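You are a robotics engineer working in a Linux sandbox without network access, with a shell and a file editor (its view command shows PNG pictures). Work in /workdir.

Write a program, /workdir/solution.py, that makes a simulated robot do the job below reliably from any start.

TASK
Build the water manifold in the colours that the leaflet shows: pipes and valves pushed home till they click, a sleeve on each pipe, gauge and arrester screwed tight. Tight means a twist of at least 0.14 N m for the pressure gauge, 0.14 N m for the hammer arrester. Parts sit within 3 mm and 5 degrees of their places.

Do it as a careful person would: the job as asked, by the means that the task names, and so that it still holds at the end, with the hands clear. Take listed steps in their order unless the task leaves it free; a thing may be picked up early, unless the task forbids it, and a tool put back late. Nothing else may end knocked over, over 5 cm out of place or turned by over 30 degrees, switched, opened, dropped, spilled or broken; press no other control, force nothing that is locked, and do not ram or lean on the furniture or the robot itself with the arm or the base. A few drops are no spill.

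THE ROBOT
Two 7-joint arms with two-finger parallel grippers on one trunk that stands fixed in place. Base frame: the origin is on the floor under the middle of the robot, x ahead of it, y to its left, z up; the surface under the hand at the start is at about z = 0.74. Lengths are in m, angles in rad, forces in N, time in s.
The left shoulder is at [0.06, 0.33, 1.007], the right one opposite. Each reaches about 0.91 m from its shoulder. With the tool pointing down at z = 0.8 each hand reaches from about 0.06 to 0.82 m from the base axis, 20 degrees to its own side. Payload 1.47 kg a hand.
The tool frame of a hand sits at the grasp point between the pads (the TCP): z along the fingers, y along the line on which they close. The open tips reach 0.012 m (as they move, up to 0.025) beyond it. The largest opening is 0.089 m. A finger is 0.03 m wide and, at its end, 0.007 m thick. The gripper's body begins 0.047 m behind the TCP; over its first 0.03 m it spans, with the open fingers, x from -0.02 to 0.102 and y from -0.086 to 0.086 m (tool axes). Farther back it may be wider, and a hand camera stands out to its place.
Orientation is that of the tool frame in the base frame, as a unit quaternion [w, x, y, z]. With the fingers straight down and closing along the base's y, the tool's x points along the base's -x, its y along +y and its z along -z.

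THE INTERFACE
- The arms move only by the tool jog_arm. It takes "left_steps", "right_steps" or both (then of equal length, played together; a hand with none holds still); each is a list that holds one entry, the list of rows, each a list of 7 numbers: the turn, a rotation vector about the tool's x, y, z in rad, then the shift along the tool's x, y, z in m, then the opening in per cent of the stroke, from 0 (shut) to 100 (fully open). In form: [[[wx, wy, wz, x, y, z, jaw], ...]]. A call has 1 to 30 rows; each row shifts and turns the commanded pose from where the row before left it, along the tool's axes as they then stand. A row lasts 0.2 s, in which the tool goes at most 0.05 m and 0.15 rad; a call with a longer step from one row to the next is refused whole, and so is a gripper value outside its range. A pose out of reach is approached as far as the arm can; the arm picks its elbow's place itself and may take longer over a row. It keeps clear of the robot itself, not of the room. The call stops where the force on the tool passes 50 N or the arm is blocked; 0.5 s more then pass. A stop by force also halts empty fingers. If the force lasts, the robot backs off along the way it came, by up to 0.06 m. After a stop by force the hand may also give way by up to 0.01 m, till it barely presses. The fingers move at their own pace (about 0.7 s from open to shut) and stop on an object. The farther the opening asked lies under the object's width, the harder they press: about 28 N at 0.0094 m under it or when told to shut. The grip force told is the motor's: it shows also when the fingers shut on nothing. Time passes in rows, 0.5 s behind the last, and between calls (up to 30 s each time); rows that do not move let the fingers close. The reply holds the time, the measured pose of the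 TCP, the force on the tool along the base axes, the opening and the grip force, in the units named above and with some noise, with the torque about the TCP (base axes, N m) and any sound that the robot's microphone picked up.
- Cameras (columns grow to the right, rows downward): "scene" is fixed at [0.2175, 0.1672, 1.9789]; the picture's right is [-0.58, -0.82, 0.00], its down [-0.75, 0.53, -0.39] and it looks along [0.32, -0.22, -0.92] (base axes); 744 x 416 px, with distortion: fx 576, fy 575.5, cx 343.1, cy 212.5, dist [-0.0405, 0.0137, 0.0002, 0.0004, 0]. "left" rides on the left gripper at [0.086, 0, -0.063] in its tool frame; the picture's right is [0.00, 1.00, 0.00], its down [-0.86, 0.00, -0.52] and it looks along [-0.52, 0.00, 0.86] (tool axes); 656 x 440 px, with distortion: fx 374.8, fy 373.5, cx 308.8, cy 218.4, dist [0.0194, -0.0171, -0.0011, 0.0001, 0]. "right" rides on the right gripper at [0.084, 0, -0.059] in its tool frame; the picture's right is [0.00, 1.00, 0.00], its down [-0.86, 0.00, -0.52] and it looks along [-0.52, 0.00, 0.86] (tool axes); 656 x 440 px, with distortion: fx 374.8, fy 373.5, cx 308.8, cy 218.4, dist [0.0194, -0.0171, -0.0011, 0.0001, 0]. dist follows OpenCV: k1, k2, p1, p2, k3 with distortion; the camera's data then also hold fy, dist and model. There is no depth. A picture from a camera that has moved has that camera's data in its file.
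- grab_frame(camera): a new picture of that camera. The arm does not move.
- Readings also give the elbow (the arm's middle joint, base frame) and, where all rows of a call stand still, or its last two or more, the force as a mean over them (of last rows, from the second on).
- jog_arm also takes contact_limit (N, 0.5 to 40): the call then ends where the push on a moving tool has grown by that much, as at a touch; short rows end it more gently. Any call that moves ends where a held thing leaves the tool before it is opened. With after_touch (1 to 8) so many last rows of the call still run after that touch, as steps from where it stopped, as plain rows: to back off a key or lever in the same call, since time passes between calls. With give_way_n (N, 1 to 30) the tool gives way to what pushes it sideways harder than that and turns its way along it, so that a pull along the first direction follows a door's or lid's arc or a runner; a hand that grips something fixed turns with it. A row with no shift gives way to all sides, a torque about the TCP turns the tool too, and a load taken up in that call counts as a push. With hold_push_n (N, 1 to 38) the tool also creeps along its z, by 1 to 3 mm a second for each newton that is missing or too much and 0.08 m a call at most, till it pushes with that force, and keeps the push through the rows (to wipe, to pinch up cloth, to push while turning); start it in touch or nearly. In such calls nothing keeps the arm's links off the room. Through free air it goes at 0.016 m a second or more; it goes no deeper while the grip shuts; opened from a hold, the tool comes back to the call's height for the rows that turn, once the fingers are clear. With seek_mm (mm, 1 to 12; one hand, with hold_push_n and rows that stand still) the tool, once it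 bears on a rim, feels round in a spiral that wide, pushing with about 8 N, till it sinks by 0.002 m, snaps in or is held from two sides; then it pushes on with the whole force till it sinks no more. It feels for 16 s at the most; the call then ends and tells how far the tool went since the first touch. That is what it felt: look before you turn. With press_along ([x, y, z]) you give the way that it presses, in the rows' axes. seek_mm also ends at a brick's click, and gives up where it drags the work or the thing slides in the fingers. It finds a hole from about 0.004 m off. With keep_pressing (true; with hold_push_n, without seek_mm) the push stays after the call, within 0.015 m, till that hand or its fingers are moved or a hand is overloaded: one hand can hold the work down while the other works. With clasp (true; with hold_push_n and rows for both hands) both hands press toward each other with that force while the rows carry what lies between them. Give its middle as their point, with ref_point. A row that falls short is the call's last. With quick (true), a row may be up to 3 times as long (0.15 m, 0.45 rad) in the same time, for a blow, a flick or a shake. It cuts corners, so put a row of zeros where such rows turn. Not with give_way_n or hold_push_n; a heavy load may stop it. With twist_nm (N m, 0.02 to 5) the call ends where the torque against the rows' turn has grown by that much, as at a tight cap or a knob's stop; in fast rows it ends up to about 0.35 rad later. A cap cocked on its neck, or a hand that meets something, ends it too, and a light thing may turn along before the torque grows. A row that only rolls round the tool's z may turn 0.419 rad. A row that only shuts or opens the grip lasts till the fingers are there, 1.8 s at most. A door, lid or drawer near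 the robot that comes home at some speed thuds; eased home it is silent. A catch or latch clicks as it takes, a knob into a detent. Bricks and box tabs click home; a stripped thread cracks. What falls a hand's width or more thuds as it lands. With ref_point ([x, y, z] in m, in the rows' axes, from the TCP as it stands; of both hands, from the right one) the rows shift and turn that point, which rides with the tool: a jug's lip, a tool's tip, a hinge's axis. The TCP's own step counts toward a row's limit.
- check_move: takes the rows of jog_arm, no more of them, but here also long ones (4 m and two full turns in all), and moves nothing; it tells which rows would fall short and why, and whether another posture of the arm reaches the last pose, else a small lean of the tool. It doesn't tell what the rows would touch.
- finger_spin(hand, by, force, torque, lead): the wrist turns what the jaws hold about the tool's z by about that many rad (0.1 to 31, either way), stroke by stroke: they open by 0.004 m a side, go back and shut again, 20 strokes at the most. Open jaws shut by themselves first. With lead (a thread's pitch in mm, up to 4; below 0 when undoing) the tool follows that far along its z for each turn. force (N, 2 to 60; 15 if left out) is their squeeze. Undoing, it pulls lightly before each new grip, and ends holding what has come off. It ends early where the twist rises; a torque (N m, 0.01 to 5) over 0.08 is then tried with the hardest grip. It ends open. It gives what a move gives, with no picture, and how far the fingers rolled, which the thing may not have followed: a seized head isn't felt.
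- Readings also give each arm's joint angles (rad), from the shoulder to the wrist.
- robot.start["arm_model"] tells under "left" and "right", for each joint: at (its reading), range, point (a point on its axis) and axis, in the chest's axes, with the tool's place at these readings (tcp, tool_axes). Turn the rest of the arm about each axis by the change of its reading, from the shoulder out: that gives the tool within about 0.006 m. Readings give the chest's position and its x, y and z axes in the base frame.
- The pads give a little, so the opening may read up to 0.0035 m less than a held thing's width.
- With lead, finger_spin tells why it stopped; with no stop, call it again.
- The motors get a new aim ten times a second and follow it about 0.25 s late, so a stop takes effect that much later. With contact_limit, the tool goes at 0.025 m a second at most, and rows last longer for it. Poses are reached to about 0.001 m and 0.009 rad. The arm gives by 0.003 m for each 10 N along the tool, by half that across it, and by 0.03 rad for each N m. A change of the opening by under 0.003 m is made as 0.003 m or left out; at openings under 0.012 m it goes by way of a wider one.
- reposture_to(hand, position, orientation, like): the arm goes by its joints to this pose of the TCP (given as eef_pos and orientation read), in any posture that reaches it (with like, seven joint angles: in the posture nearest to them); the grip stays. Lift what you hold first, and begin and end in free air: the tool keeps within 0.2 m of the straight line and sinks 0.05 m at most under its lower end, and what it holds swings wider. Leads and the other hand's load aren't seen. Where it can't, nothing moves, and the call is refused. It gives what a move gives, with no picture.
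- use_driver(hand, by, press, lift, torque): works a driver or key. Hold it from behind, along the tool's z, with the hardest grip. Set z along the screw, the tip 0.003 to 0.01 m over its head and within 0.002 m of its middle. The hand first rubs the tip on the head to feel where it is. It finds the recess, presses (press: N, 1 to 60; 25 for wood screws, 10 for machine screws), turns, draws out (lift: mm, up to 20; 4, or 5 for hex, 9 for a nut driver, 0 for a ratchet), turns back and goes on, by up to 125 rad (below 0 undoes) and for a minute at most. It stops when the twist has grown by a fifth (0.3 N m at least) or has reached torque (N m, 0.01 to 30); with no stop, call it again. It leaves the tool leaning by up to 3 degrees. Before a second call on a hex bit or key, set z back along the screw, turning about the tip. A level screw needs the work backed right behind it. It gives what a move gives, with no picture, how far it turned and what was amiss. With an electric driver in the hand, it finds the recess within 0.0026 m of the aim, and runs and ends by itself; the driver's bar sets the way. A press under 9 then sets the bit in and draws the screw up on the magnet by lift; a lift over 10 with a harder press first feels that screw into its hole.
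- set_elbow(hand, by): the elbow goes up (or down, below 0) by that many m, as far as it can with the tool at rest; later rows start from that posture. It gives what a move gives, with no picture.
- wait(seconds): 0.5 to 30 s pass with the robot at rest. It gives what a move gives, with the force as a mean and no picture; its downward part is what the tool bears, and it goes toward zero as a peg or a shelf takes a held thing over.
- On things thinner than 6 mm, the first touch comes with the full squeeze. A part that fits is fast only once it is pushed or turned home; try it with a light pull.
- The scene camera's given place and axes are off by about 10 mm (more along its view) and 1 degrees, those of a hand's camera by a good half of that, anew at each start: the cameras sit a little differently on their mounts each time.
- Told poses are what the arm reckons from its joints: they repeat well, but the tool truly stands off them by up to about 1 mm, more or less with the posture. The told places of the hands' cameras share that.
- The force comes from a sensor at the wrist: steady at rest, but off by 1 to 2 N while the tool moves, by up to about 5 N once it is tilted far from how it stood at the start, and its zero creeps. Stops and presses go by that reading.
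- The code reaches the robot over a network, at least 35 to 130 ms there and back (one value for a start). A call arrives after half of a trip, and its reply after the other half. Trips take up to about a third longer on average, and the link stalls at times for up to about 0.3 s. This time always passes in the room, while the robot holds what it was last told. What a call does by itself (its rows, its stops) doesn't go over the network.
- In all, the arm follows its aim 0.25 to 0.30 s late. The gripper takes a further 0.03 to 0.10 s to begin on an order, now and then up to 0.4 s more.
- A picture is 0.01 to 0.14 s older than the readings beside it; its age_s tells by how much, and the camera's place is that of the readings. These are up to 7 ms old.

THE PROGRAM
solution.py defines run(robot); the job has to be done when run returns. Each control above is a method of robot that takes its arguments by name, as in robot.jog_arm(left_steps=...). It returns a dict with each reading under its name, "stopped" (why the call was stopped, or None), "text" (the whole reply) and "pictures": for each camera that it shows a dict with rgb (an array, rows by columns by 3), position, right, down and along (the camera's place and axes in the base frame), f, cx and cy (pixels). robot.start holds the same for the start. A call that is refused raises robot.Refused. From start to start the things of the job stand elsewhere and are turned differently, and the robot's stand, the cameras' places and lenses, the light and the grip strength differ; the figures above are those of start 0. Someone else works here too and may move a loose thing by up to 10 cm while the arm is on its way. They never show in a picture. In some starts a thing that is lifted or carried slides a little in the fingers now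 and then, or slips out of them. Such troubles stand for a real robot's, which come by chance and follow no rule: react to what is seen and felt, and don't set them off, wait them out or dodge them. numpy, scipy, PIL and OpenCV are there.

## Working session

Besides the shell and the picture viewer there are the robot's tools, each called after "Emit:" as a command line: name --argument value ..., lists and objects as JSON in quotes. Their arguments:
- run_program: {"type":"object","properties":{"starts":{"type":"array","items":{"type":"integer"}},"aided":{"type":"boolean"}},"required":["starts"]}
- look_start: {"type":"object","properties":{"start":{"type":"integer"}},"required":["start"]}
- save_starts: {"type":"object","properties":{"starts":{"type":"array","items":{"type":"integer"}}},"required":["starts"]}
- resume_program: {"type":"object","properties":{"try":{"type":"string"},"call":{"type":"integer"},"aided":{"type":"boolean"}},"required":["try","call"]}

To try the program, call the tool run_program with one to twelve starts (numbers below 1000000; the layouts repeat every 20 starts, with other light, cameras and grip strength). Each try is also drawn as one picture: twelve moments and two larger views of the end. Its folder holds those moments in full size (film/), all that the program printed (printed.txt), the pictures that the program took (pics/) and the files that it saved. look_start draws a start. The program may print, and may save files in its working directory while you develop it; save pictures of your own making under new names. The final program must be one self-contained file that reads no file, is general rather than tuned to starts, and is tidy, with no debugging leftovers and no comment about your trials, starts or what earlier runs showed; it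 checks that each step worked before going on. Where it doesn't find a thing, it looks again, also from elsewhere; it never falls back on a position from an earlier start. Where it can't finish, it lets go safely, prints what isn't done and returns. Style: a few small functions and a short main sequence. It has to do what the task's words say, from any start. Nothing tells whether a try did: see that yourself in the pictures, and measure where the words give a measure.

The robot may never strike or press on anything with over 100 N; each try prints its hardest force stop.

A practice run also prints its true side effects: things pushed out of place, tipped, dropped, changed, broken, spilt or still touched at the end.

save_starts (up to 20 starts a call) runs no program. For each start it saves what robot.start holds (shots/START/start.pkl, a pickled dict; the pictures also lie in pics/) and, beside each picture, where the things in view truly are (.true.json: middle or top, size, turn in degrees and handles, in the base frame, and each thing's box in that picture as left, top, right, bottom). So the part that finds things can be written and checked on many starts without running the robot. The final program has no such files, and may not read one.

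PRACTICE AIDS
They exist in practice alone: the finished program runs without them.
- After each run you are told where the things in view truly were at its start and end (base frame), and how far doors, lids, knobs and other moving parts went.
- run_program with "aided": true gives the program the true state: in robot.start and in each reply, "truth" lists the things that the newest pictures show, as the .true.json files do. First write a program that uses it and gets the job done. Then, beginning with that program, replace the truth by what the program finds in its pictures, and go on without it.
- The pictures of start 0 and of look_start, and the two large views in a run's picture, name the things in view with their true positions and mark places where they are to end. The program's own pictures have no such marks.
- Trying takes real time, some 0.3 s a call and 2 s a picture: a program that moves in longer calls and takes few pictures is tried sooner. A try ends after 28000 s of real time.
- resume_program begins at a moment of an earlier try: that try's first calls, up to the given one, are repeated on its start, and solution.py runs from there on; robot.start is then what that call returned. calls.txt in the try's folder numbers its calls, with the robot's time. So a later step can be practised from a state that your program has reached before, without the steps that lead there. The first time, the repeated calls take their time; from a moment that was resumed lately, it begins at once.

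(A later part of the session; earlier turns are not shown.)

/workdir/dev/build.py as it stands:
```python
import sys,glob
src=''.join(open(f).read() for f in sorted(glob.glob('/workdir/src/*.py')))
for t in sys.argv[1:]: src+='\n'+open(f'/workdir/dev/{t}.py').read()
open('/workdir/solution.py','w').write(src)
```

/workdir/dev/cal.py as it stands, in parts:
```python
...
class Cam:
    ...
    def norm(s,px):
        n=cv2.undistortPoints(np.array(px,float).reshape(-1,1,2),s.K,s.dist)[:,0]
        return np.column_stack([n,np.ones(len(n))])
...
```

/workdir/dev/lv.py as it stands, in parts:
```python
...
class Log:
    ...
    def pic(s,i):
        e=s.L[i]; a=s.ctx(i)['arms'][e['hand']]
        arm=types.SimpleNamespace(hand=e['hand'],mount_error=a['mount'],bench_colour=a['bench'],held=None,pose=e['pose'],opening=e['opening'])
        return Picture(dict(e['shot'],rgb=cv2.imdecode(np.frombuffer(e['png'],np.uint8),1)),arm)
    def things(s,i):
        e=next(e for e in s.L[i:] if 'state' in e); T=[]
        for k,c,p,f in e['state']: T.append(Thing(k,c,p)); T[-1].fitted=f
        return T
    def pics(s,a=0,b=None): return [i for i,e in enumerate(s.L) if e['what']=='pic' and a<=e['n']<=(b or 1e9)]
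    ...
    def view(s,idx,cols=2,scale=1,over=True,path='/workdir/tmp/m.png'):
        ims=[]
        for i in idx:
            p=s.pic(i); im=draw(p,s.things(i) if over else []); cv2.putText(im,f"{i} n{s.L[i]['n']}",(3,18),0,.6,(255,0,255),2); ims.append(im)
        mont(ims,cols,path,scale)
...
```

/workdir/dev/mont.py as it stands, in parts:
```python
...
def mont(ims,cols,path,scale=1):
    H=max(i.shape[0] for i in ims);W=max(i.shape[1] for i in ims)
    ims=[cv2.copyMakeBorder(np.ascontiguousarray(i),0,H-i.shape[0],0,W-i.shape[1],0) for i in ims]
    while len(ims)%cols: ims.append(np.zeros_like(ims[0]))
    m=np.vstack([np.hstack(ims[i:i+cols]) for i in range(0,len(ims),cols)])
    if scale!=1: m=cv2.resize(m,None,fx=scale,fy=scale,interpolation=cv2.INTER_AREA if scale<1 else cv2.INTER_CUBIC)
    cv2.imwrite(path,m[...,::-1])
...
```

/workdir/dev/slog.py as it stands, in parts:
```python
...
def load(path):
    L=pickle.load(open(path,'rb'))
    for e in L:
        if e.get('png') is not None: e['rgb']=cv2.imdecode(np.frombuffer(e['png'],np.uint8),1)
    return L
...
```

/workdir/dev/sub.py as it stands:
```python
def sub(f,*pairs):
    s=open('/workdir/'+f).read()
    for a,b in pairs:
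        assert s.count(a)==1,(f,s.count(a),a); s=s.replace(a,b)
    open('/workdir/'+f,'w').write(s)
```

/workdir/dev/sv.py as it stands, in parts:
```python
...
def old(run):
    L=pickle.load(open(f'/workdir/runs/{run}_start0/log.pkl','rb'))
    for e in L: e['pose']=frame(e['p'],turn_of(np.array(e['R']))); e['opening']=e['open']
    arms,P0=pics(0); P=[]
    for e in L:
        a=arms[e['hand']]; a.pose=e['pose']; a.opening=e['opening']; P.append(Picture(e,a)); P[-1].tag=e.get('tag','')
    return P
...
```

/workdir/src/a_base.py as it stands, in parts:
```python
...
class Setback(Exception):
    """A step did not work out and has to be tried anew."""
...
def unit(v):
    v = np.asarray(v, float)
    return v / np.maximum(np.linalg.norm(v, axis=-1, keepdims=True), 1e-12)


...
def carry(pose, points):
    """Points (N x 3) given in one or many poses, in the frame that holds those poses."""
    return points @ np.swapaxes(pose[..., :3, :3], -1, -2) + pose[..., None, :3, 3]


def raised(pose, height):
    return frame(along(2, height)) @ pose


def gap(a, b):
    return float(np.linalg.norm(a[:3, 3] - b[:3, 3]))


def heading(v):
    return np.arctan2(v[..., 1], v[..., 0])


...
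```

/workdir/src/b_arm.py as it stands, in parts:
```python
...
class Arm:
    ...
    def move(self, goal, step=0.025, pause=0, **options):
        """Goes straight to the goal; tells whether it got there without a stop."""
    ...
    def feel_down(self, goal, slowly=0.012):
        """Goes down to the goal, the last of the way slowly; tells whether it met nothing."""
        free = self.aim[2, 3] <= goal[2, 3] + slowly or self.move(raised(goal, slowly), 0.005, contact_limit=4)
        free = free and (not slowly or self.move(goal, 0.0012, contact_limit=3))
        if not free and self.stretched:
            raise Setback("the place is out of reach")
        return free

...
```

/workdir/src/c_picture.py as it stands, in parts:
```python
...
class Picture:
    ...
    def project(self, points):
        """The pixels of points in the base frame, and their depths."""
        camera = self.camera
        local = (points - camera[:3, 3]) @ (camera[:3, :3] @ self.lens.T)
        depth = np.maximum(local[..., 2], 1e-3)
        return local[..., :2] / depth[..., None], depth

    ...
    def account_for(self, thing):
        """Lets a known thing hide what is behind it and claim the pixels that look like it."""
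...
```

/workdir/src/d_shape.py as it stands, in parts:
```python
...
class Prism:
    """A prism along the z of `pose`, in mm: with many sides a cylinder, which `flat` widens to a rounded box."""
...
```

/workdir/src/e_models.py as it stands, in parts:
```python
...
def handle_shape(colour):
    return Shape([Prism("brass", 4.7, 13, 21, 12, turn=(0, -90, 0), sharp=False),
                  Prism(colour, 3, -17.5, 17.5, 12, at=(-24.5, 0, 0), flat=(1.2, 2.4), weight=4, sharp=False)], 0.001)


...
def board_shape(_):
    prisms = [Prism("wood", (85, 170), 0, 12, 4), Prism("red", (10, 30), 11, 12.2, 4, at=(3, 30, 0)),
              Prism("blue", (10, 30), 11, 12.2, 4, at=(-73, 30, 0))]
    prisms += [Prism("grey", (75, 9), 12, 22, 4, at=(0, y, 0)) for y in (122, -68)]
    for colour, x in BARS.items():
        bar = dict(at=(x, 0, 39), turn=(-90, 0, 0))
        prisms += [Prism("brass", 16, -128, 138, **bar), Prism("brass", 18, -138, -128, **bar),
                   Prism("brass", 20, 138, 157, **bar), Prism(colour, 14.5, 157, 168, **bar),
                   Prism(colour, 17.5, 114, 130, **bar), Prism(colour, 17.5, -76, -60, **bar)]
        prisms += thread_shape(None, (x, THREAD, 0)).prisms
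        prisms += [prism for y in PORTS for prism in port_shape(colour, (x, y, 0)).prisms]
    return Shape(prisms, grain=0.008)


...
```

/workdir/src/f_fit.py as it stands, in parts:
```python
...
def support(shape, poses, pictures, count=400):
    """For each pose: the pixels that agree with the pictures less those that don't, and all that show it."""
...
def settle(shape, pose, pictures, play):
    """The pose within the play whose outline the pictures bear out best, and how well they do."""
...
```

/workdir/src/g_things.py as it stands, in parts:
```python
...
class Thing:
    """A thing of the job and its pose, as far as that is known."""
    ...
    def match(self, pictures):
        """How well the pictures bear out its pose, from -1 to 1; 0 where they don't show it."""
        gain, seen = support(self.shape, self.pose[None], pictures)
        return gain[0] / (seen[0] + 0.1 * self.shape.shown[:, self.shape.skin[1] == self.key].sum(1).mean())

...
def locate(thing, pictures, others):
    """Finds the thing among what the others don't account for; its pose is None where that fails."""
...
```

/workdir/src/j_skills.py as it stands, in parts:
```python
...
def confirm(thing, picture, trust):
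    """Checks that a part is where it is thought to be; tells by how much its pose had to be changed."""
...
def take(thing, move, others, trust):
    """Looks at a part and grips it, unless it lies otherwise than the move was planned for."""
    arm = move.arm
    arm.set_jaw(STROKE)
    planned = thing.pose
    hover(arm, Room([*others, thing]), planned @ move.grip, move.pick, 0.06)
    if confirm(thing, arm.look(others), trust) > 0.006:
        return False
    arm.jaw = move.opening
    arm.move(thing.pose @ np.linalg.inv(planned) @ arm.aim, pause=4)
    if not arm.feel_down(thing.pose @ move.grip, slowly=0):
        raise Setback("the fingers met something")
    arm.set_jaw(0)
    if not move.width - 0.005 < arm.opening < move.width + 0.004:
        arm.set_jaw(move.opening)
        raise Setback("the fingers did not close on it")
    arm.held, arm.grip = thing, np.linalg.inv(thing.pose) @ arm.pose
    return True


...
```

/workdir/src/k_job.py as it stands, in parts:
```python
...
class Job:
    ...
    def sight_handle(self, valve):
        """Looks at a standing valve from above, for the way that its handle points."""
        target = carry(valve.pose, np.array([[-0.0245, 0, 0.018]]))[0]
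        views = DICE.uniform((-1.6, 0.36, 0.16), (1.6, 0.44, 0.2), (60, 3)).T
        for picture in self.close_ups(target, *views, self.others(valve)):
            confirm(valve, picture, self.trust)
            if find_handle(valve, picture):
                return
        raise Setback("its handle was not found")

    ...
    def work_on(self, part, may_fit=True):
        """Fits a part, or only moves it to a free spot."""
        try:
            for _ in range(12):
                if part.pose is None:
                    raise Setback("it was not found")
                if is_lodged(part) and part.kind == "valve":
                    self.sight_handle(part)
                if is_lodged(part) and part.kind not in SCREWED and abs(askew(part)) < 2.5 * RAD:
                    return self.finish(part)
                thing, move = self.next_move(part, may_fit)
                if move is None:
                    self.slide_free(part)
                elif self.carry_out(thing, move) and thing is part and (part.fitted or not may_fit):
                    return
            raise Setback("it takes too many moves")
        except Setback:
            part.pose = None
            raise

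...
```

View /workdir/tmp/m.png

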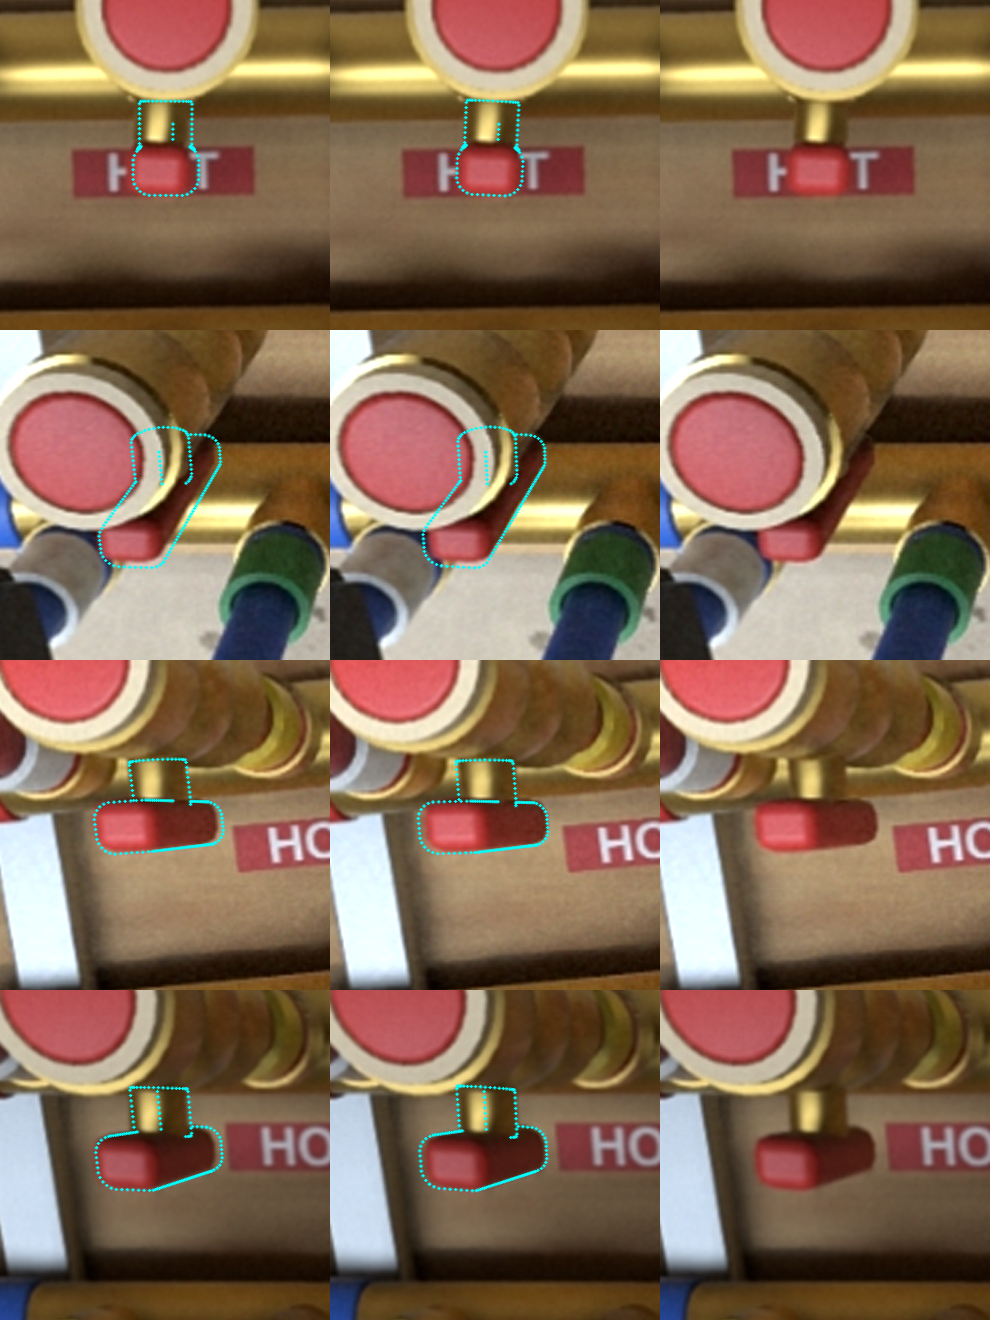

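```bash
cd /workdir/dev; cat acc.py | head -20; cat > hv.py <<'EOF'
"""handle yaw error against view direction, on fitted valves in later pictures"""
from lv import *
out=[]
for k in eval(sys.argv[2]):
    g=Log(sys.argv[1],k); tr={}
    for e in g.L:
        if e['what']=='call' and e['name']=='grab_frame':
            for t in e['rep'].get('truth') or []:
                if 'valve' in t['name'] and abs(t['centre'][2]-.902)<.0015: tr[tuple(np.round(t['centre'][:2],2))]=(np.array(t['centre']),t['yaw']+90)
    for i in g.pics():
        st=next(e for e in g.L[i:] if 'state' in e)['state']
        if not any(s[0]=='valve' and s[3] for s in st): continue
        cam=np.array(g.L[i]['shot']['position'])
        near=[n for n,s in enumerate(st) if s[0]=='valve' and s[3] and np.linalg.norm(s[2][:3,3]-cam)<.25]
        if not near: continue
        for n in near:
            T=g.things(i); v=T[n]; p=g.pic(i); h=carry(v.pose,np.array([[-.0245,0,.018]]))[0]
            px=p.project(h[None])[0][0]
            if not(60<px[0]<600 and 40<px[1]<300): continue
            t=min(tr.values(),key=lambda t:np.linalg.norm(t[0]-v.pose[:3,3]))
            if np.linalg.norm(t[0]-v.pose[:3,3])>.012: continue
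            for o in T:
                if o is not v: p.account_for(o)
            try: confirm(v,p,0)
            except Setback: continue
            shape=handle_shape(v.colour); pose,like=settle(shape,v.pose,[p],np.diag([0,0,0,0,0,.2])); (gain,),(seen,)=support(shape,pose[None],[p])
            d=cam-h; out.append((k,i,n-23,d[0]/d[2],d[1]/d[2],np.linalg.norm(d),like,gain/(seen+1),np.degrees(heading(pose[:3,0]))-t[1]))
pickle.dump(out,open(f'/workdir/tmp/hv{sys.argv[3]}.pkl','wb'))
EOF
export OMP_NUM_THREADS=1; (python3 hv.py 17 "[110,111,112,113,114]" a & python3 hv.py 17 "[115,117,118,119]" b; wait); python3 - <<'EOF'
import pickle,numpy as np
np.set_printoptions(precision=2,suppress=True,linewidth=200)
A=np.array(sum((pickle.load(open(f'/workdir/tmp/hv{x}.pkl','rb')) for x in 'ab'),[]))
A=A[A[:,6]+A[:,7]>.42]
print(len(A))
for lo,hi in((-1,-.4),(-.4,-.2),(-.2,-.07),(-.07,.07),(.07,.2),(.2,.5)):
    for l2,h2 in((0,.1),(.1,.25),(.25,.5),(.5,2)):
        m=(A[:,3]>lo)&(A[:,3]<=hi)&(abs(A[:,4])>=l2)&(abs(A[:,4])<h2)
        if m.any(): print((lo,hi),(l2,h2),m.sum(),'rms %.2f max %.2f like %.2f'%(np.sqrt((A[m,8]**2).mean()),abs(A[m,8]).max(),A[m,6].mean()))
print(A[np.argsort(-abs(A[:,8]))[:15]])
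EOF
```

```text
from lv import *
NAME={'pipe':'pipe stub','sleeve':'marker sleeve','valve':'shut-off valve'}
def true_of(g,i,kind,pose):
    c=pose[:3,3]-(.0075*pose[:3,0] if kind=='valve' else 0)
    T=[t for t in g.truth(i) or [] if t['name']==NAME.get(kind)]
    if not T: return None
    t=min(T,key=lambda t:np.linalg.norm(np.array(t['centre'])-c)); return t
def err(kind,pose,t,R=np.eye(3)): return np.round((pose[:3,3]-(.0075*pose[:3,0] if kind=='valve' else 0)-t['centre'])@R*1000,1)
def tilt(p): return np.degrees(np.arccos(abs(p[2,2]).clip(0,1)))
if __name__=='__main__':
  for k in eval(sys.argv[2]):
    g=Log(sys.argv[1],k)
    for i,e in enumerate(g.L):
        if e['what']=='in' and e['name']==sys.argv[3]:
            j=next(j for j in range(i+1,len(g.L)) if g.L[j]['what'] in('out','exc') and g.L[j]['name']==e['name']); o=g.L[j]; h=e['args'][0]; tool=o['arms'][h]['pose']
            if e['name']=='confirm':
                idx=[n for n,(a,b) in enumerate(zip(e['state'],o['state'])) if a[2] is not None and (b[2] is None or np.any(a[2]!=b[2]))]
                if not idx: continue
                n=idx[0]; a,b=e['state'][n][2],o['state'][n][2]; R=np.eye(3)
            else:
102
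(-1, -0.4) (0, 0.1) 1 rms 0.63 max 0.63 like 0.74
(-1, -0.4) (0.25, 0.5) 4 rms 1.27 max 2.20 like 0.58
(-1, -0.4) (0.5, 2) 2 rms 1.50 max 1.78 like 0.58
(-0.07, 0.07) (0.25, 0.5) 28 rms 1.15 max 2.12 like 0.65
(-0.07, 0.07) (0.5, 2) 3 rms 1.16 max 1.94 like 0.80
(0.07, 0.2) (0, 0.1) 7 rms 0.21 max 0.35 like 0.52
(0.07, 0.2) (0.1, 0.25) 3 rms 0.66 max 1.11 like 0.64
(0.07, 0.2) (0.25, 0.5) 15 rms 0.71 max 1.65 like 0.66
(0.2, 0.5) (0.25, 0.5) 1 rms 0.85 max 0.85 like 0.62
[[ 111.   1743.     -3.      0.81   -0.87    0.21    0.54    0.34    2.31]
 [ 111.   1622.     -6.     -0.56   -0.37    0.2     0.54    0.48    2.2 ]
 [ 112.   1396.     -6.      0.02   -0.36    0.17    0.57    0.68   -2.12]
 [ 112.   1933.     -2.      0.03   -0.37    0.17    0.67    0.64   -2.09]
 [ 111.   1622.     -3.      0.     -0.37    0.17    0.66    0.68    2.03]
 [ 117.   1873.     -3.      0.04   -0.73    0.21    0.78    0.76    1.94]
 [ 112.   1767.     -3.      0.     -0.36    0.17    0.62    0.7    -1.91]
 [ 110.   2937.     -2.      0.99   -0.79    0.19    0.4     0.11    1.88]
 [ 110.   2918.     -2.      0.94   -0.88    0.16    0.47    0.3     1.8 ]
 [ 111.   1224.     -6.     -0.57   -0.77    0.17    0.58    0.81    1.78]
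 [ 118.   1802.     -6.      0.15   -0.44    0.15    0.7     0.7     1.65]
 [ 113.   1831.     -6.      0.53   -0.47    0.15    0.55    0.34   -1.49]
 [ 113.   2311.     -3.      0.03   -0.35    0.17    0.66    0.79    1.4 ]
 [ 113.   1859.     -6.     -0.02   -0.36    0.17    0.62    0.54   -1.34]
 [ 111.   1752.     -2.     -0.01   -0.37    0.17    0.67    0.64   -1.32]]
```

```bash
cd /workdir; sed -i 's/abs(askew(part)) < 2.5 \* RAD/abs(askew(part)) < 1.5 * RAD/' src/k_job.py; cd dev; export OMP_NUM_THREADS=1; python3 lv.py 18 203 700 716 | cut -c1-220; python3 lv.py 18 202 | cut -c1-170 | grep -B3 -A6 badly
```

```text
700   PIC 1340
701 1351s r rep   [ 505.3 -234.9  973.5] y119 l37 F [ 0. -0.  0.] o88.4 
702 1352s r rep   [ 473.7 -141.8  934.7] y137 l68 F [ 0. -0.  0.] o88.4 
703 1353s r jog 1r [0. 0. 0.]  [ 473.8 -142.1  934.8] y137 l68 F [ 1. -0.  0.] o88.7 
704   PIC 1345
704 ===== ['red valve']
704 -- red valve left stop [ 0.49  -0.235  0.775] z1.0 cost 2.8 w 27.0 op 43.0 grip [ 5. 17. 35.] [-0.24 -0.83 -0.5 ]
705 1366s r rep   [ 449.2 -331.   976.9] y132 l37 F [0. 0. 0.] o88.7 
706 1368s r rep   [ 383.2 -430.5 1022.4] y157 l5 F [ 0. -0.  0.] o88.7 
707 1370s r rep   [ 329.8 -480.3 1099.7] y180 l17 F [ 0. -0.  0.] o88.7 
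708 1372s l rep   [352.5 174.6 830.9] y110 l-30 F [ 1. -0. -0.] o88.7 
709 1373s l jog 1r [0. 0. 0.]  [352.2 175.1 830.7] y110 l-30 F [ 1. -0.  0.] o88.7 
710   PIC 1357
710     settle 0.82 [-0.4  0.4  0. ]
710    confirm 0.0006244850304226168
711 1375s l jog 5r [-0.4  0.5  0.2]  [351.3 175.3 830.9] y110 l-30 F [1. 0. 0.] o42.3 
712 1378s l jog 12r [30. -0. 52.] {'contact_limit': 4} [351.4 175.4 772.1] y110 l-30 F [1. 0. 0.] o42.3 stopped in row 12 (left hand): the force on the tool changed by as much as was asked; the commanded pose now lies on
712   EXC take Setback('the fingers met something')
712   EXC work_on Setback('the fingers met something')
713 1380s l jog 5r [-30.   -0.2 -52. ]  [350.9 175.7 832.3] y110 l-30 F [1. 0. 0.] o42.3 
714 1381s r jog 1r [-0.3  0.3  0.2]  [ 330.  -480.3 1100. ] y180 l17 F [ 0. -0.  0.] o88.7 
715 1382s l jog 1r [0. 0. 0.]  [351.1 175.6 832.3] y110 l-30 F [1. 0. 0.] o88.7 
716 1384s l rep   [ 357.1  402.4 1061.7] y-175 l29 F [ 1.  0. -0.] o88.7 
929 -- blue valve right stop [0.43  0.115 0.754] z-0.0 cost 3.7 w 41.8 op 57.8 grip [ -3. -16.  -3.] [-0.27  0.95  0.17]
952 -- blue valve right stop [ 0.43  -0.115  0.775] z1.0 cost 2.1 w 41.8 op 57.8 grip [ -3. -17.  10.] [-0.19  0.68 -0.71]
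973 -- blue valve left final cost 0.3 w 27.1 op 43.1 grip [ 0. -0. 28.] [-0.  0. -1.]
990   EXC work_on Setback('it sits badly in the fingers')
1047 ===== ['blue valve']
1047 -- blue valve right final cost 0.5 w 27.1 op 43.1 grip [-0.  0. 28.] [-0. -0. -1.]
1083    finish None
1083 ===== ['blue valve']
1083 -- blue valve right stop [0.43  0.115 0.775] z1.0 cost 2.9 w 41.8 op 57.8 grip [ -2. -18.   7.] [-0.24  0.83 -0.5 ]
1094 REFUSED it found no way there; nothing moved
```

```bash
cd /workdir/dev; export OMP_NUM_THREADS=1; python3 lv.py 18 202 973 1006 | cut -c1-200; python3 lv.py 18 202 1088 1104 | cut -c1-200; cat > x.py <<'EOF'
from lv import *
g=Log(18,202); idx=g.pics(975,1003); print(idx); g.view(idx,2,1)
EOF
python3 x.py
```

```text
973   PIC 1903
973     settle 0.68 [-0.9 -1.8  0. ]
973    confirm 0.0017926755080228257
973 -- blue valve left final cost 0.3 w 27.1 op 43.1 grip [ 0. -0. 28.] [-0.  0. -1.]
974 1767s r rep   [ 453.7 -330.4 1005.1] y-144 l-15 F [-0.  0.  0.] o88.8 
975 1769s r rep   [ 330.8 -479.9 1099.9] y-180 l17 F [ 1. -1.  1.] o88.8 
976 1771s l jog 1r [0. 0. 0.]  [ 329.9  480.3 1100.3] y180 l17 F [-0.  0. -0.] o88.8 
977 1772s l rep   [ 514.5  249.9 1035.7] y176 l7 F [-1.  0. -1.] o88.8 
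978 1774s l rep   [ 428.4 -117.3  861.8] y170 l0 F [-0. -0. -1.] o88.8 
979 1775s l jog 1r [0. 0. 0.]  [ 429.2 -116.6  862.7] y170 l0 F [-0.  0.  0.] o88.8 
980   PIC 1917
980     settle 0.81 [0.7 3.3 0. ]
980    confirm 0.003268218346854271
981 1777s l jog 5r [ 0.1 -3.3 -0. ]  [ 429.6 -113.8  862.8] y170 l0 F [-0.  0. -0.] o42.8 
982 1780s l jog 12r [-0. -0. 60.] {'contact_limit': 4} [ 429.8 -113.8  802.9] y170 l-0 F [-0.  0. -0.] o42.4 
983 1781s l jog 1r [0. 0. 0.]  [ 429.9 -113.9  803.2] y170 l0 F [-0. -0. -0.] o26.8 
984 1782s l jog 5r [  0.2  -0.  -60.3]  [ 429.5 -113.9  863.2] y170 l-0 F [-0.  0. -2.] o26.8 
985 1784s l rep   [440.5 -31.5 972.1] y132 l3 F [-0.  0. -2.] o26.8 
986 1786s l rep   [ 421.8   59.4 1055.2] y95 l4 F [ 0.  0. -2.] o26.8 
987 1788s l rep   [ 525.    37.1 1030.8] y57 l-0 F [-0.  0. -2.] o26.8 
988 1790s l rep   [622.1  41.7 969.2] y20 l0 F [-0.  0. -2.] o26.8 
989 1790s l jog 1r [0. 0. 0.]  [621.8  42.  969.4] y20 l0 F [-0.  0. -2.] o26.8 
990   PIC 1935
990     settle 0.32 [1.  1.2 0.7]
990     settle 0.29 [ 5.3  1.8 -1.8]
990     settle 0.91 [3.2 0.9 0. ]
990   EXC work_on Setback('it sits badly in the fingers')
991 1792s l jog 1r [-0.1 -0.1 -0.3]  [621.8  41.9 969.4] y20 l0 F [ 0.  0. -2.] o26.8 
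992 1793s l jog 2r [  0.1  -0.2 -20. ]  [621.9  42.2 989.4] y20 l0 F [ 0.  0. -2.] o26.8 
993 1796s l rep   [ 539.5   61.8 1015.2] y79 l1 F [-0.  0. -2.] o26.8 
994 1798s l rep   [430.4 115.4 868.5] y140 l0 F [-1.  0. -1.] o26.8 
995 1798s l jog 1r [0. 0. 0.]  [430.4 115.3 868.2] y140 l0 F [-1.  0. -2.] o26.8 
996   PIC 1953
996     settle 0.74 [-0.9  0.8  0.3]
996     settle 0.74 [-1.2  1.  -0.1]
997 1802s l jog 12r [ 1.4  0.2 59.3] {'contact_limit': 4} [430.9 114.3 809.8] y140 l-0 F [-0.  0. -1.] o26.8 
998 1804s l jog 16r [ 0.1  0.  18. ] {'contact_limit': 3} [430.7 114.3 803.2] y140 l-0 F [-0.  0. -0.] o26.8 stopped in row 8 (left hand): the force on the tool changed by as much as was asked; the co
999 1805s l jog 1r [0. 0. 0.]  [430.8 114.3 803.2] y140 l-0 F [-0.  0. -0.] o36.4 
1000 1807s l jog 5r [ -0.3  -0.3 -60. ]  [431.1 114.9 863.4] y140 l-0 F [-0.  0. -1.] o36.4 
1001 1808s l jog 1r [0. 0. 0.]  [431.2 114.9 863.3] y140 l-0 F [-1. -0. -1.] o88.8 
1002 1810s r jog 1r [ 0.7 -0.1  0.3]  [ 330.9 -479.8 1099.9] y-180 l17 F [ 1. -1.  1.] o88.8 
1003 1812s l rep   [ 405.   410.7 1069.4] y-180 l21 F [-1.  0.  0.] o88.8 
1004 1814s l jog 1r [0. 0. 0.]  [ 404.   411.5 1069.6] y-180 l22 F [ 0.  0. -0.] o88.8 
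1005   PIC 1972
1006 1815s l rep   [ 582.4  353.4 1040.9] y180 l38 F [-1.  0.  0.] o88.8 
1088   PIC 2115
1088     settle 0.83 [0.9 1.2 0. ]
1088    confirm 0.0011859091009330247
1089 1924s r jog 5r [-1.3 -0.2  0.7]  [ 388.  -299.2  829.7] y59 l-30 F [ 1. -2.  1.] o58.0 
1090 1927s r jog 12r [30. -0. 52.] {'contact_limit': 4} [ 388.1 -300.1  769.6] y59 l-30 F [ 1. -1.  2.] o58.0 
1091 1928s r jog 1r [0. 0. 0.]  [ 387.9 -300.2  769.6] y59 l-30 F [ 1. -1.  2.] o42.8 
1092 1930s r jog 5r [-29.4   0.1 -52.4]  [ 387.3 -300.3  829.7] y59 l-30 F [ 0. -1.  0.] o42.8 
1093 1932s r rep   [ 387.4 -141.4  869.7] y59 l-31 F [ 0. -1.  1.] o42.8 
1094 REFUSED it found no way there; nothing moved
1095 1934s r jog 3r [ -7.9 -10.5   6.5] {'contact_limit': 12} [ 401.6 -136.3  868.6] y71 l-28 F [ 0. -1.  0.] o42.8 
1096 1935s r jog 3r [-10.5 -12.1   7.3] {'contact_limit': 12} [ 417.  -127.4  870.2] y86 l-21 F [ 0. -1.  0.] o42.8 
1097 1936s r jog 3r [-12.4 -14.8   7.4] {'contact_limit': 12} [ 431.1 -113.6  873.4] y102 l-13 F [ 1. -1. -0.] o42.8 
1098 1938s r jog 3r [-13.7 -18.4   7.3] {'contact_limit': 12} [444.  -93.2 878.9] y121 l-1 F [ 1. -0.  1.] o42.8 
1099 1940s r jog 4r [-13.8 -22.8   7.2] {'contact_limit': 12} [453.3 -67.5 885.5] y142 l13 F [ 0. -1.  1.] o42.8 
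1100 REFUSED it found no way there; nothing moved
1101 1942s r jog 4r [-15.3 -33.8   8.3] {'contact_limit': 12} [460.  -31.6 895.5] y167 l30 F [ 1. -1.  0.] o42.8 
1102 1944s r jog 4r [-11.7 -42.5   7. ] {'contact_limit': 12} [457.   11.3 906.7] y-169 l45 F [ 1. -1.  0.] o42.8 
1103 1947s r jog 4r [ -5.4 -50.2   5.5] {'contact_limit': 12} [441.6  59.  917.4] y-150 l55 F [ 1. -2.  0.] o42.8 
1104 1950s r jog 4r [  4.  -56.6   3.7] {'contact_limit': 12} [413.2 107.  927.7] y-134 l63 F [ 0. -2.  1.] o42.8 
[1917, 1935, 1953]
```

View /workdir/tmp/m.png

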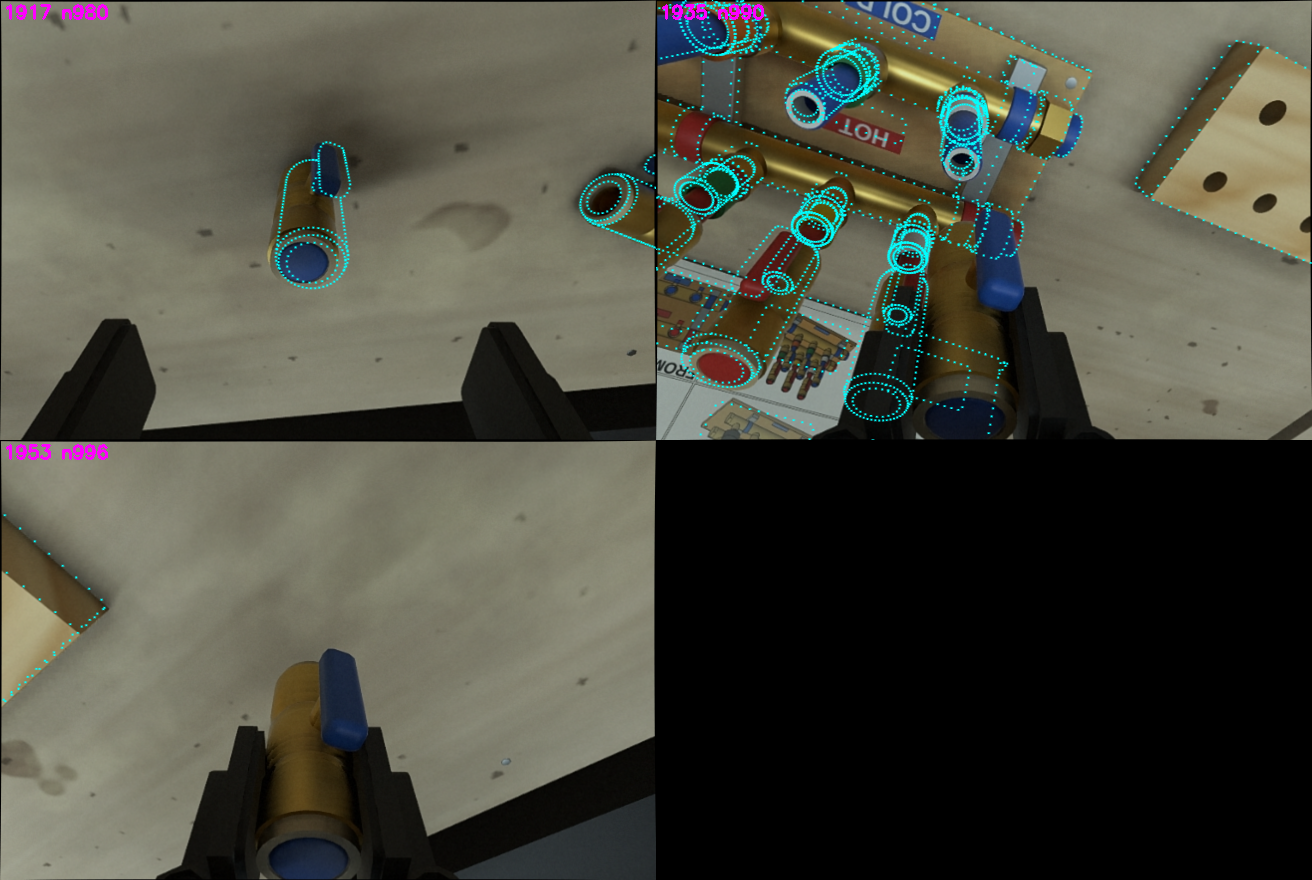

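```bash
cd /workdir/dev; export OMP_NUM_THREADS=1; cat > x.py <<'EOF'
from lv import *
ims=[]
for k in (202,203,205,207,212,219):
    g=Log(18,k); B=g.L[-1]['state'][0][2]
    idx=g.pics(0,700); 
    def score(i):
        s=g.L[i]['shot']; c=np.array(s['position']); d=carry(B,np.array([[0,.03,.012]]))[0]-c
        return abs(d[0]/d[2])*2+abs(d[1]/d[2])*.5+3*(unit(d)@s['along']<.85)
    i=min(idx,key=score); p=g.pic(i)
    X,Y=np.meshgrid(np.arange(95,-95,-.5),np.arange(100,-40,-.5),indexing='ij')
    pts=carry(B,np.dstack([X,Y,0*X+12])/1000)
    im=cv2.remap(p.rgb,np.float32(p.project(pts)[0]),None,cv2.INTER_LINEAR)
    for x in range(-90,91,10): cv2.line(im,(0,(95-x)*2),(8 if x else 30,(95-x)*2),(0,255,255),1)
    for x in (3,-73): cv2.rectangle(im,((100-60)*2,(95-x-10)*2),((100-0)*2,(95-x+10)*2),(0,255,255),1)
    ims.append(im)
mont(ims,3,'/workdir/tmp/m.png',1.4)
EOF
python3 x.py
```

```text
(no output)
```

View /workdir/tmp/m.png

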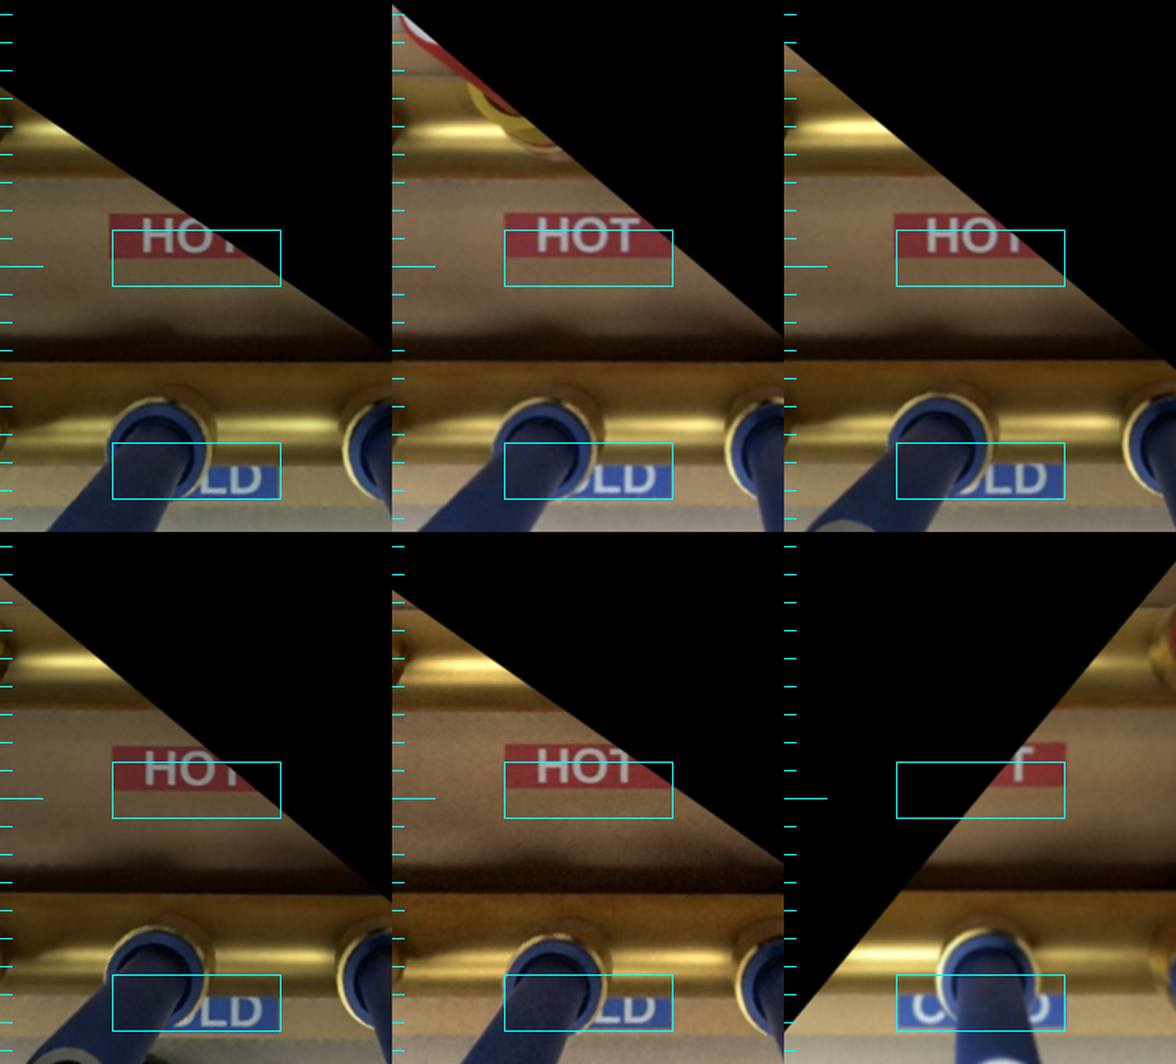

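```bash
cd /workdir/dev; python3 - <<'EOF'
from sub import sub
import os; os.chdir('/workdir')
sub('src/e_models.py',
('Prism("red", (10, 30), 11, 12.2, 4, at=(3, 30, 0))','Prism("red", (8, 30), 11, 12.2, 4, at=(11, 30, 0))'),
('Prism("blue", (10, 30), 11, 12.2, 4, at=(-73, 30, 0))','Prism("blue", (8, 30), 11, 12.2, 4, at=(-75, 30, 0))'))
sub('src/k_job.py',
('"""Looks at a standing valve from above, for the way that its handle points."""\n        target = carry(valve.pose, np.array([[-0.0245, 0, 0.018]]))[0]',
 '"""Looks down at a valve, from a little in front so that no label lies behind its handle."""\n        target = carry(valve.pose, np.array([[-0.042, 0, 0.018]]))[0]'))
sub('src/j_skills.py',
('''    if not arm.feel_down(thing.pose @ move.grip, slowly=0):
        raise Setback("the fingers met something")
''','''    if not arm.feel_down(thing.pose @ move.grip, slowly=0):
        if gap(arm.pose, thing.pose @ move.grip) > 0.003:
            raise Setback("the fingers met something")
        arm.move(raised(arm.aim, 0.001))
'''))
EOF
export OMP_NUM_THREADS=1; cat > x.py <<'EOF'
from lv import *
for k in eval(sys.argv[1]):
    g=Log(18,k); P=[g.pic(j) for j in g.pics()[:12]]; old=g.L[-1]['state'][0][2]
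    t=Thing('board'); locate(t,P,[]); print(k,'old',old[:2,3]*1000,np.degrees(heading(old[:3,0])).round(2),'new',t.pose[:2,3]*1000,np.degrees(heading(t.pose[:3,0])).round(2),t.match(P),flush=True)
EOF
(python3 x.py "[202,203,205]" & python3 x.py "[207,212,219]"; wait); python3 kinsim.py "[7]" | cut -c1-90
```

```text
207 old [691.292  -9.365] 0.28 new [691.361  -9.342] 0.26 0.5208544917439741
202 old [640.534 -59.882] -0.09 new [640.562 -59.822] -0.06 0.5090775809306394
203 old [639.65  -59.489] 0.03 new [639.746 -59.267] 0.06 0.49639891420161963
212 old [639.588  40.702] 0.26 new [639.5    40.644] 0.2 0.5369812931125869
219 old [ 640.6  -109.68] 0.12 new [ 640.839 -109.611] 0.07 0.5223324668955227
205 old [640.611  40.629] -0.19 new [640.562  40.465] -0.23 0.5419957696851632
7 EX [7.4  0.35 0.76] 142s calls 669 leeway [13. 27.] short [] gLS(0,0)1.3 gRF(0,0)0.0 aLS
```

```bash
cd /workdir; python3 dev/build.py t_log
```

```text
(no output)
```

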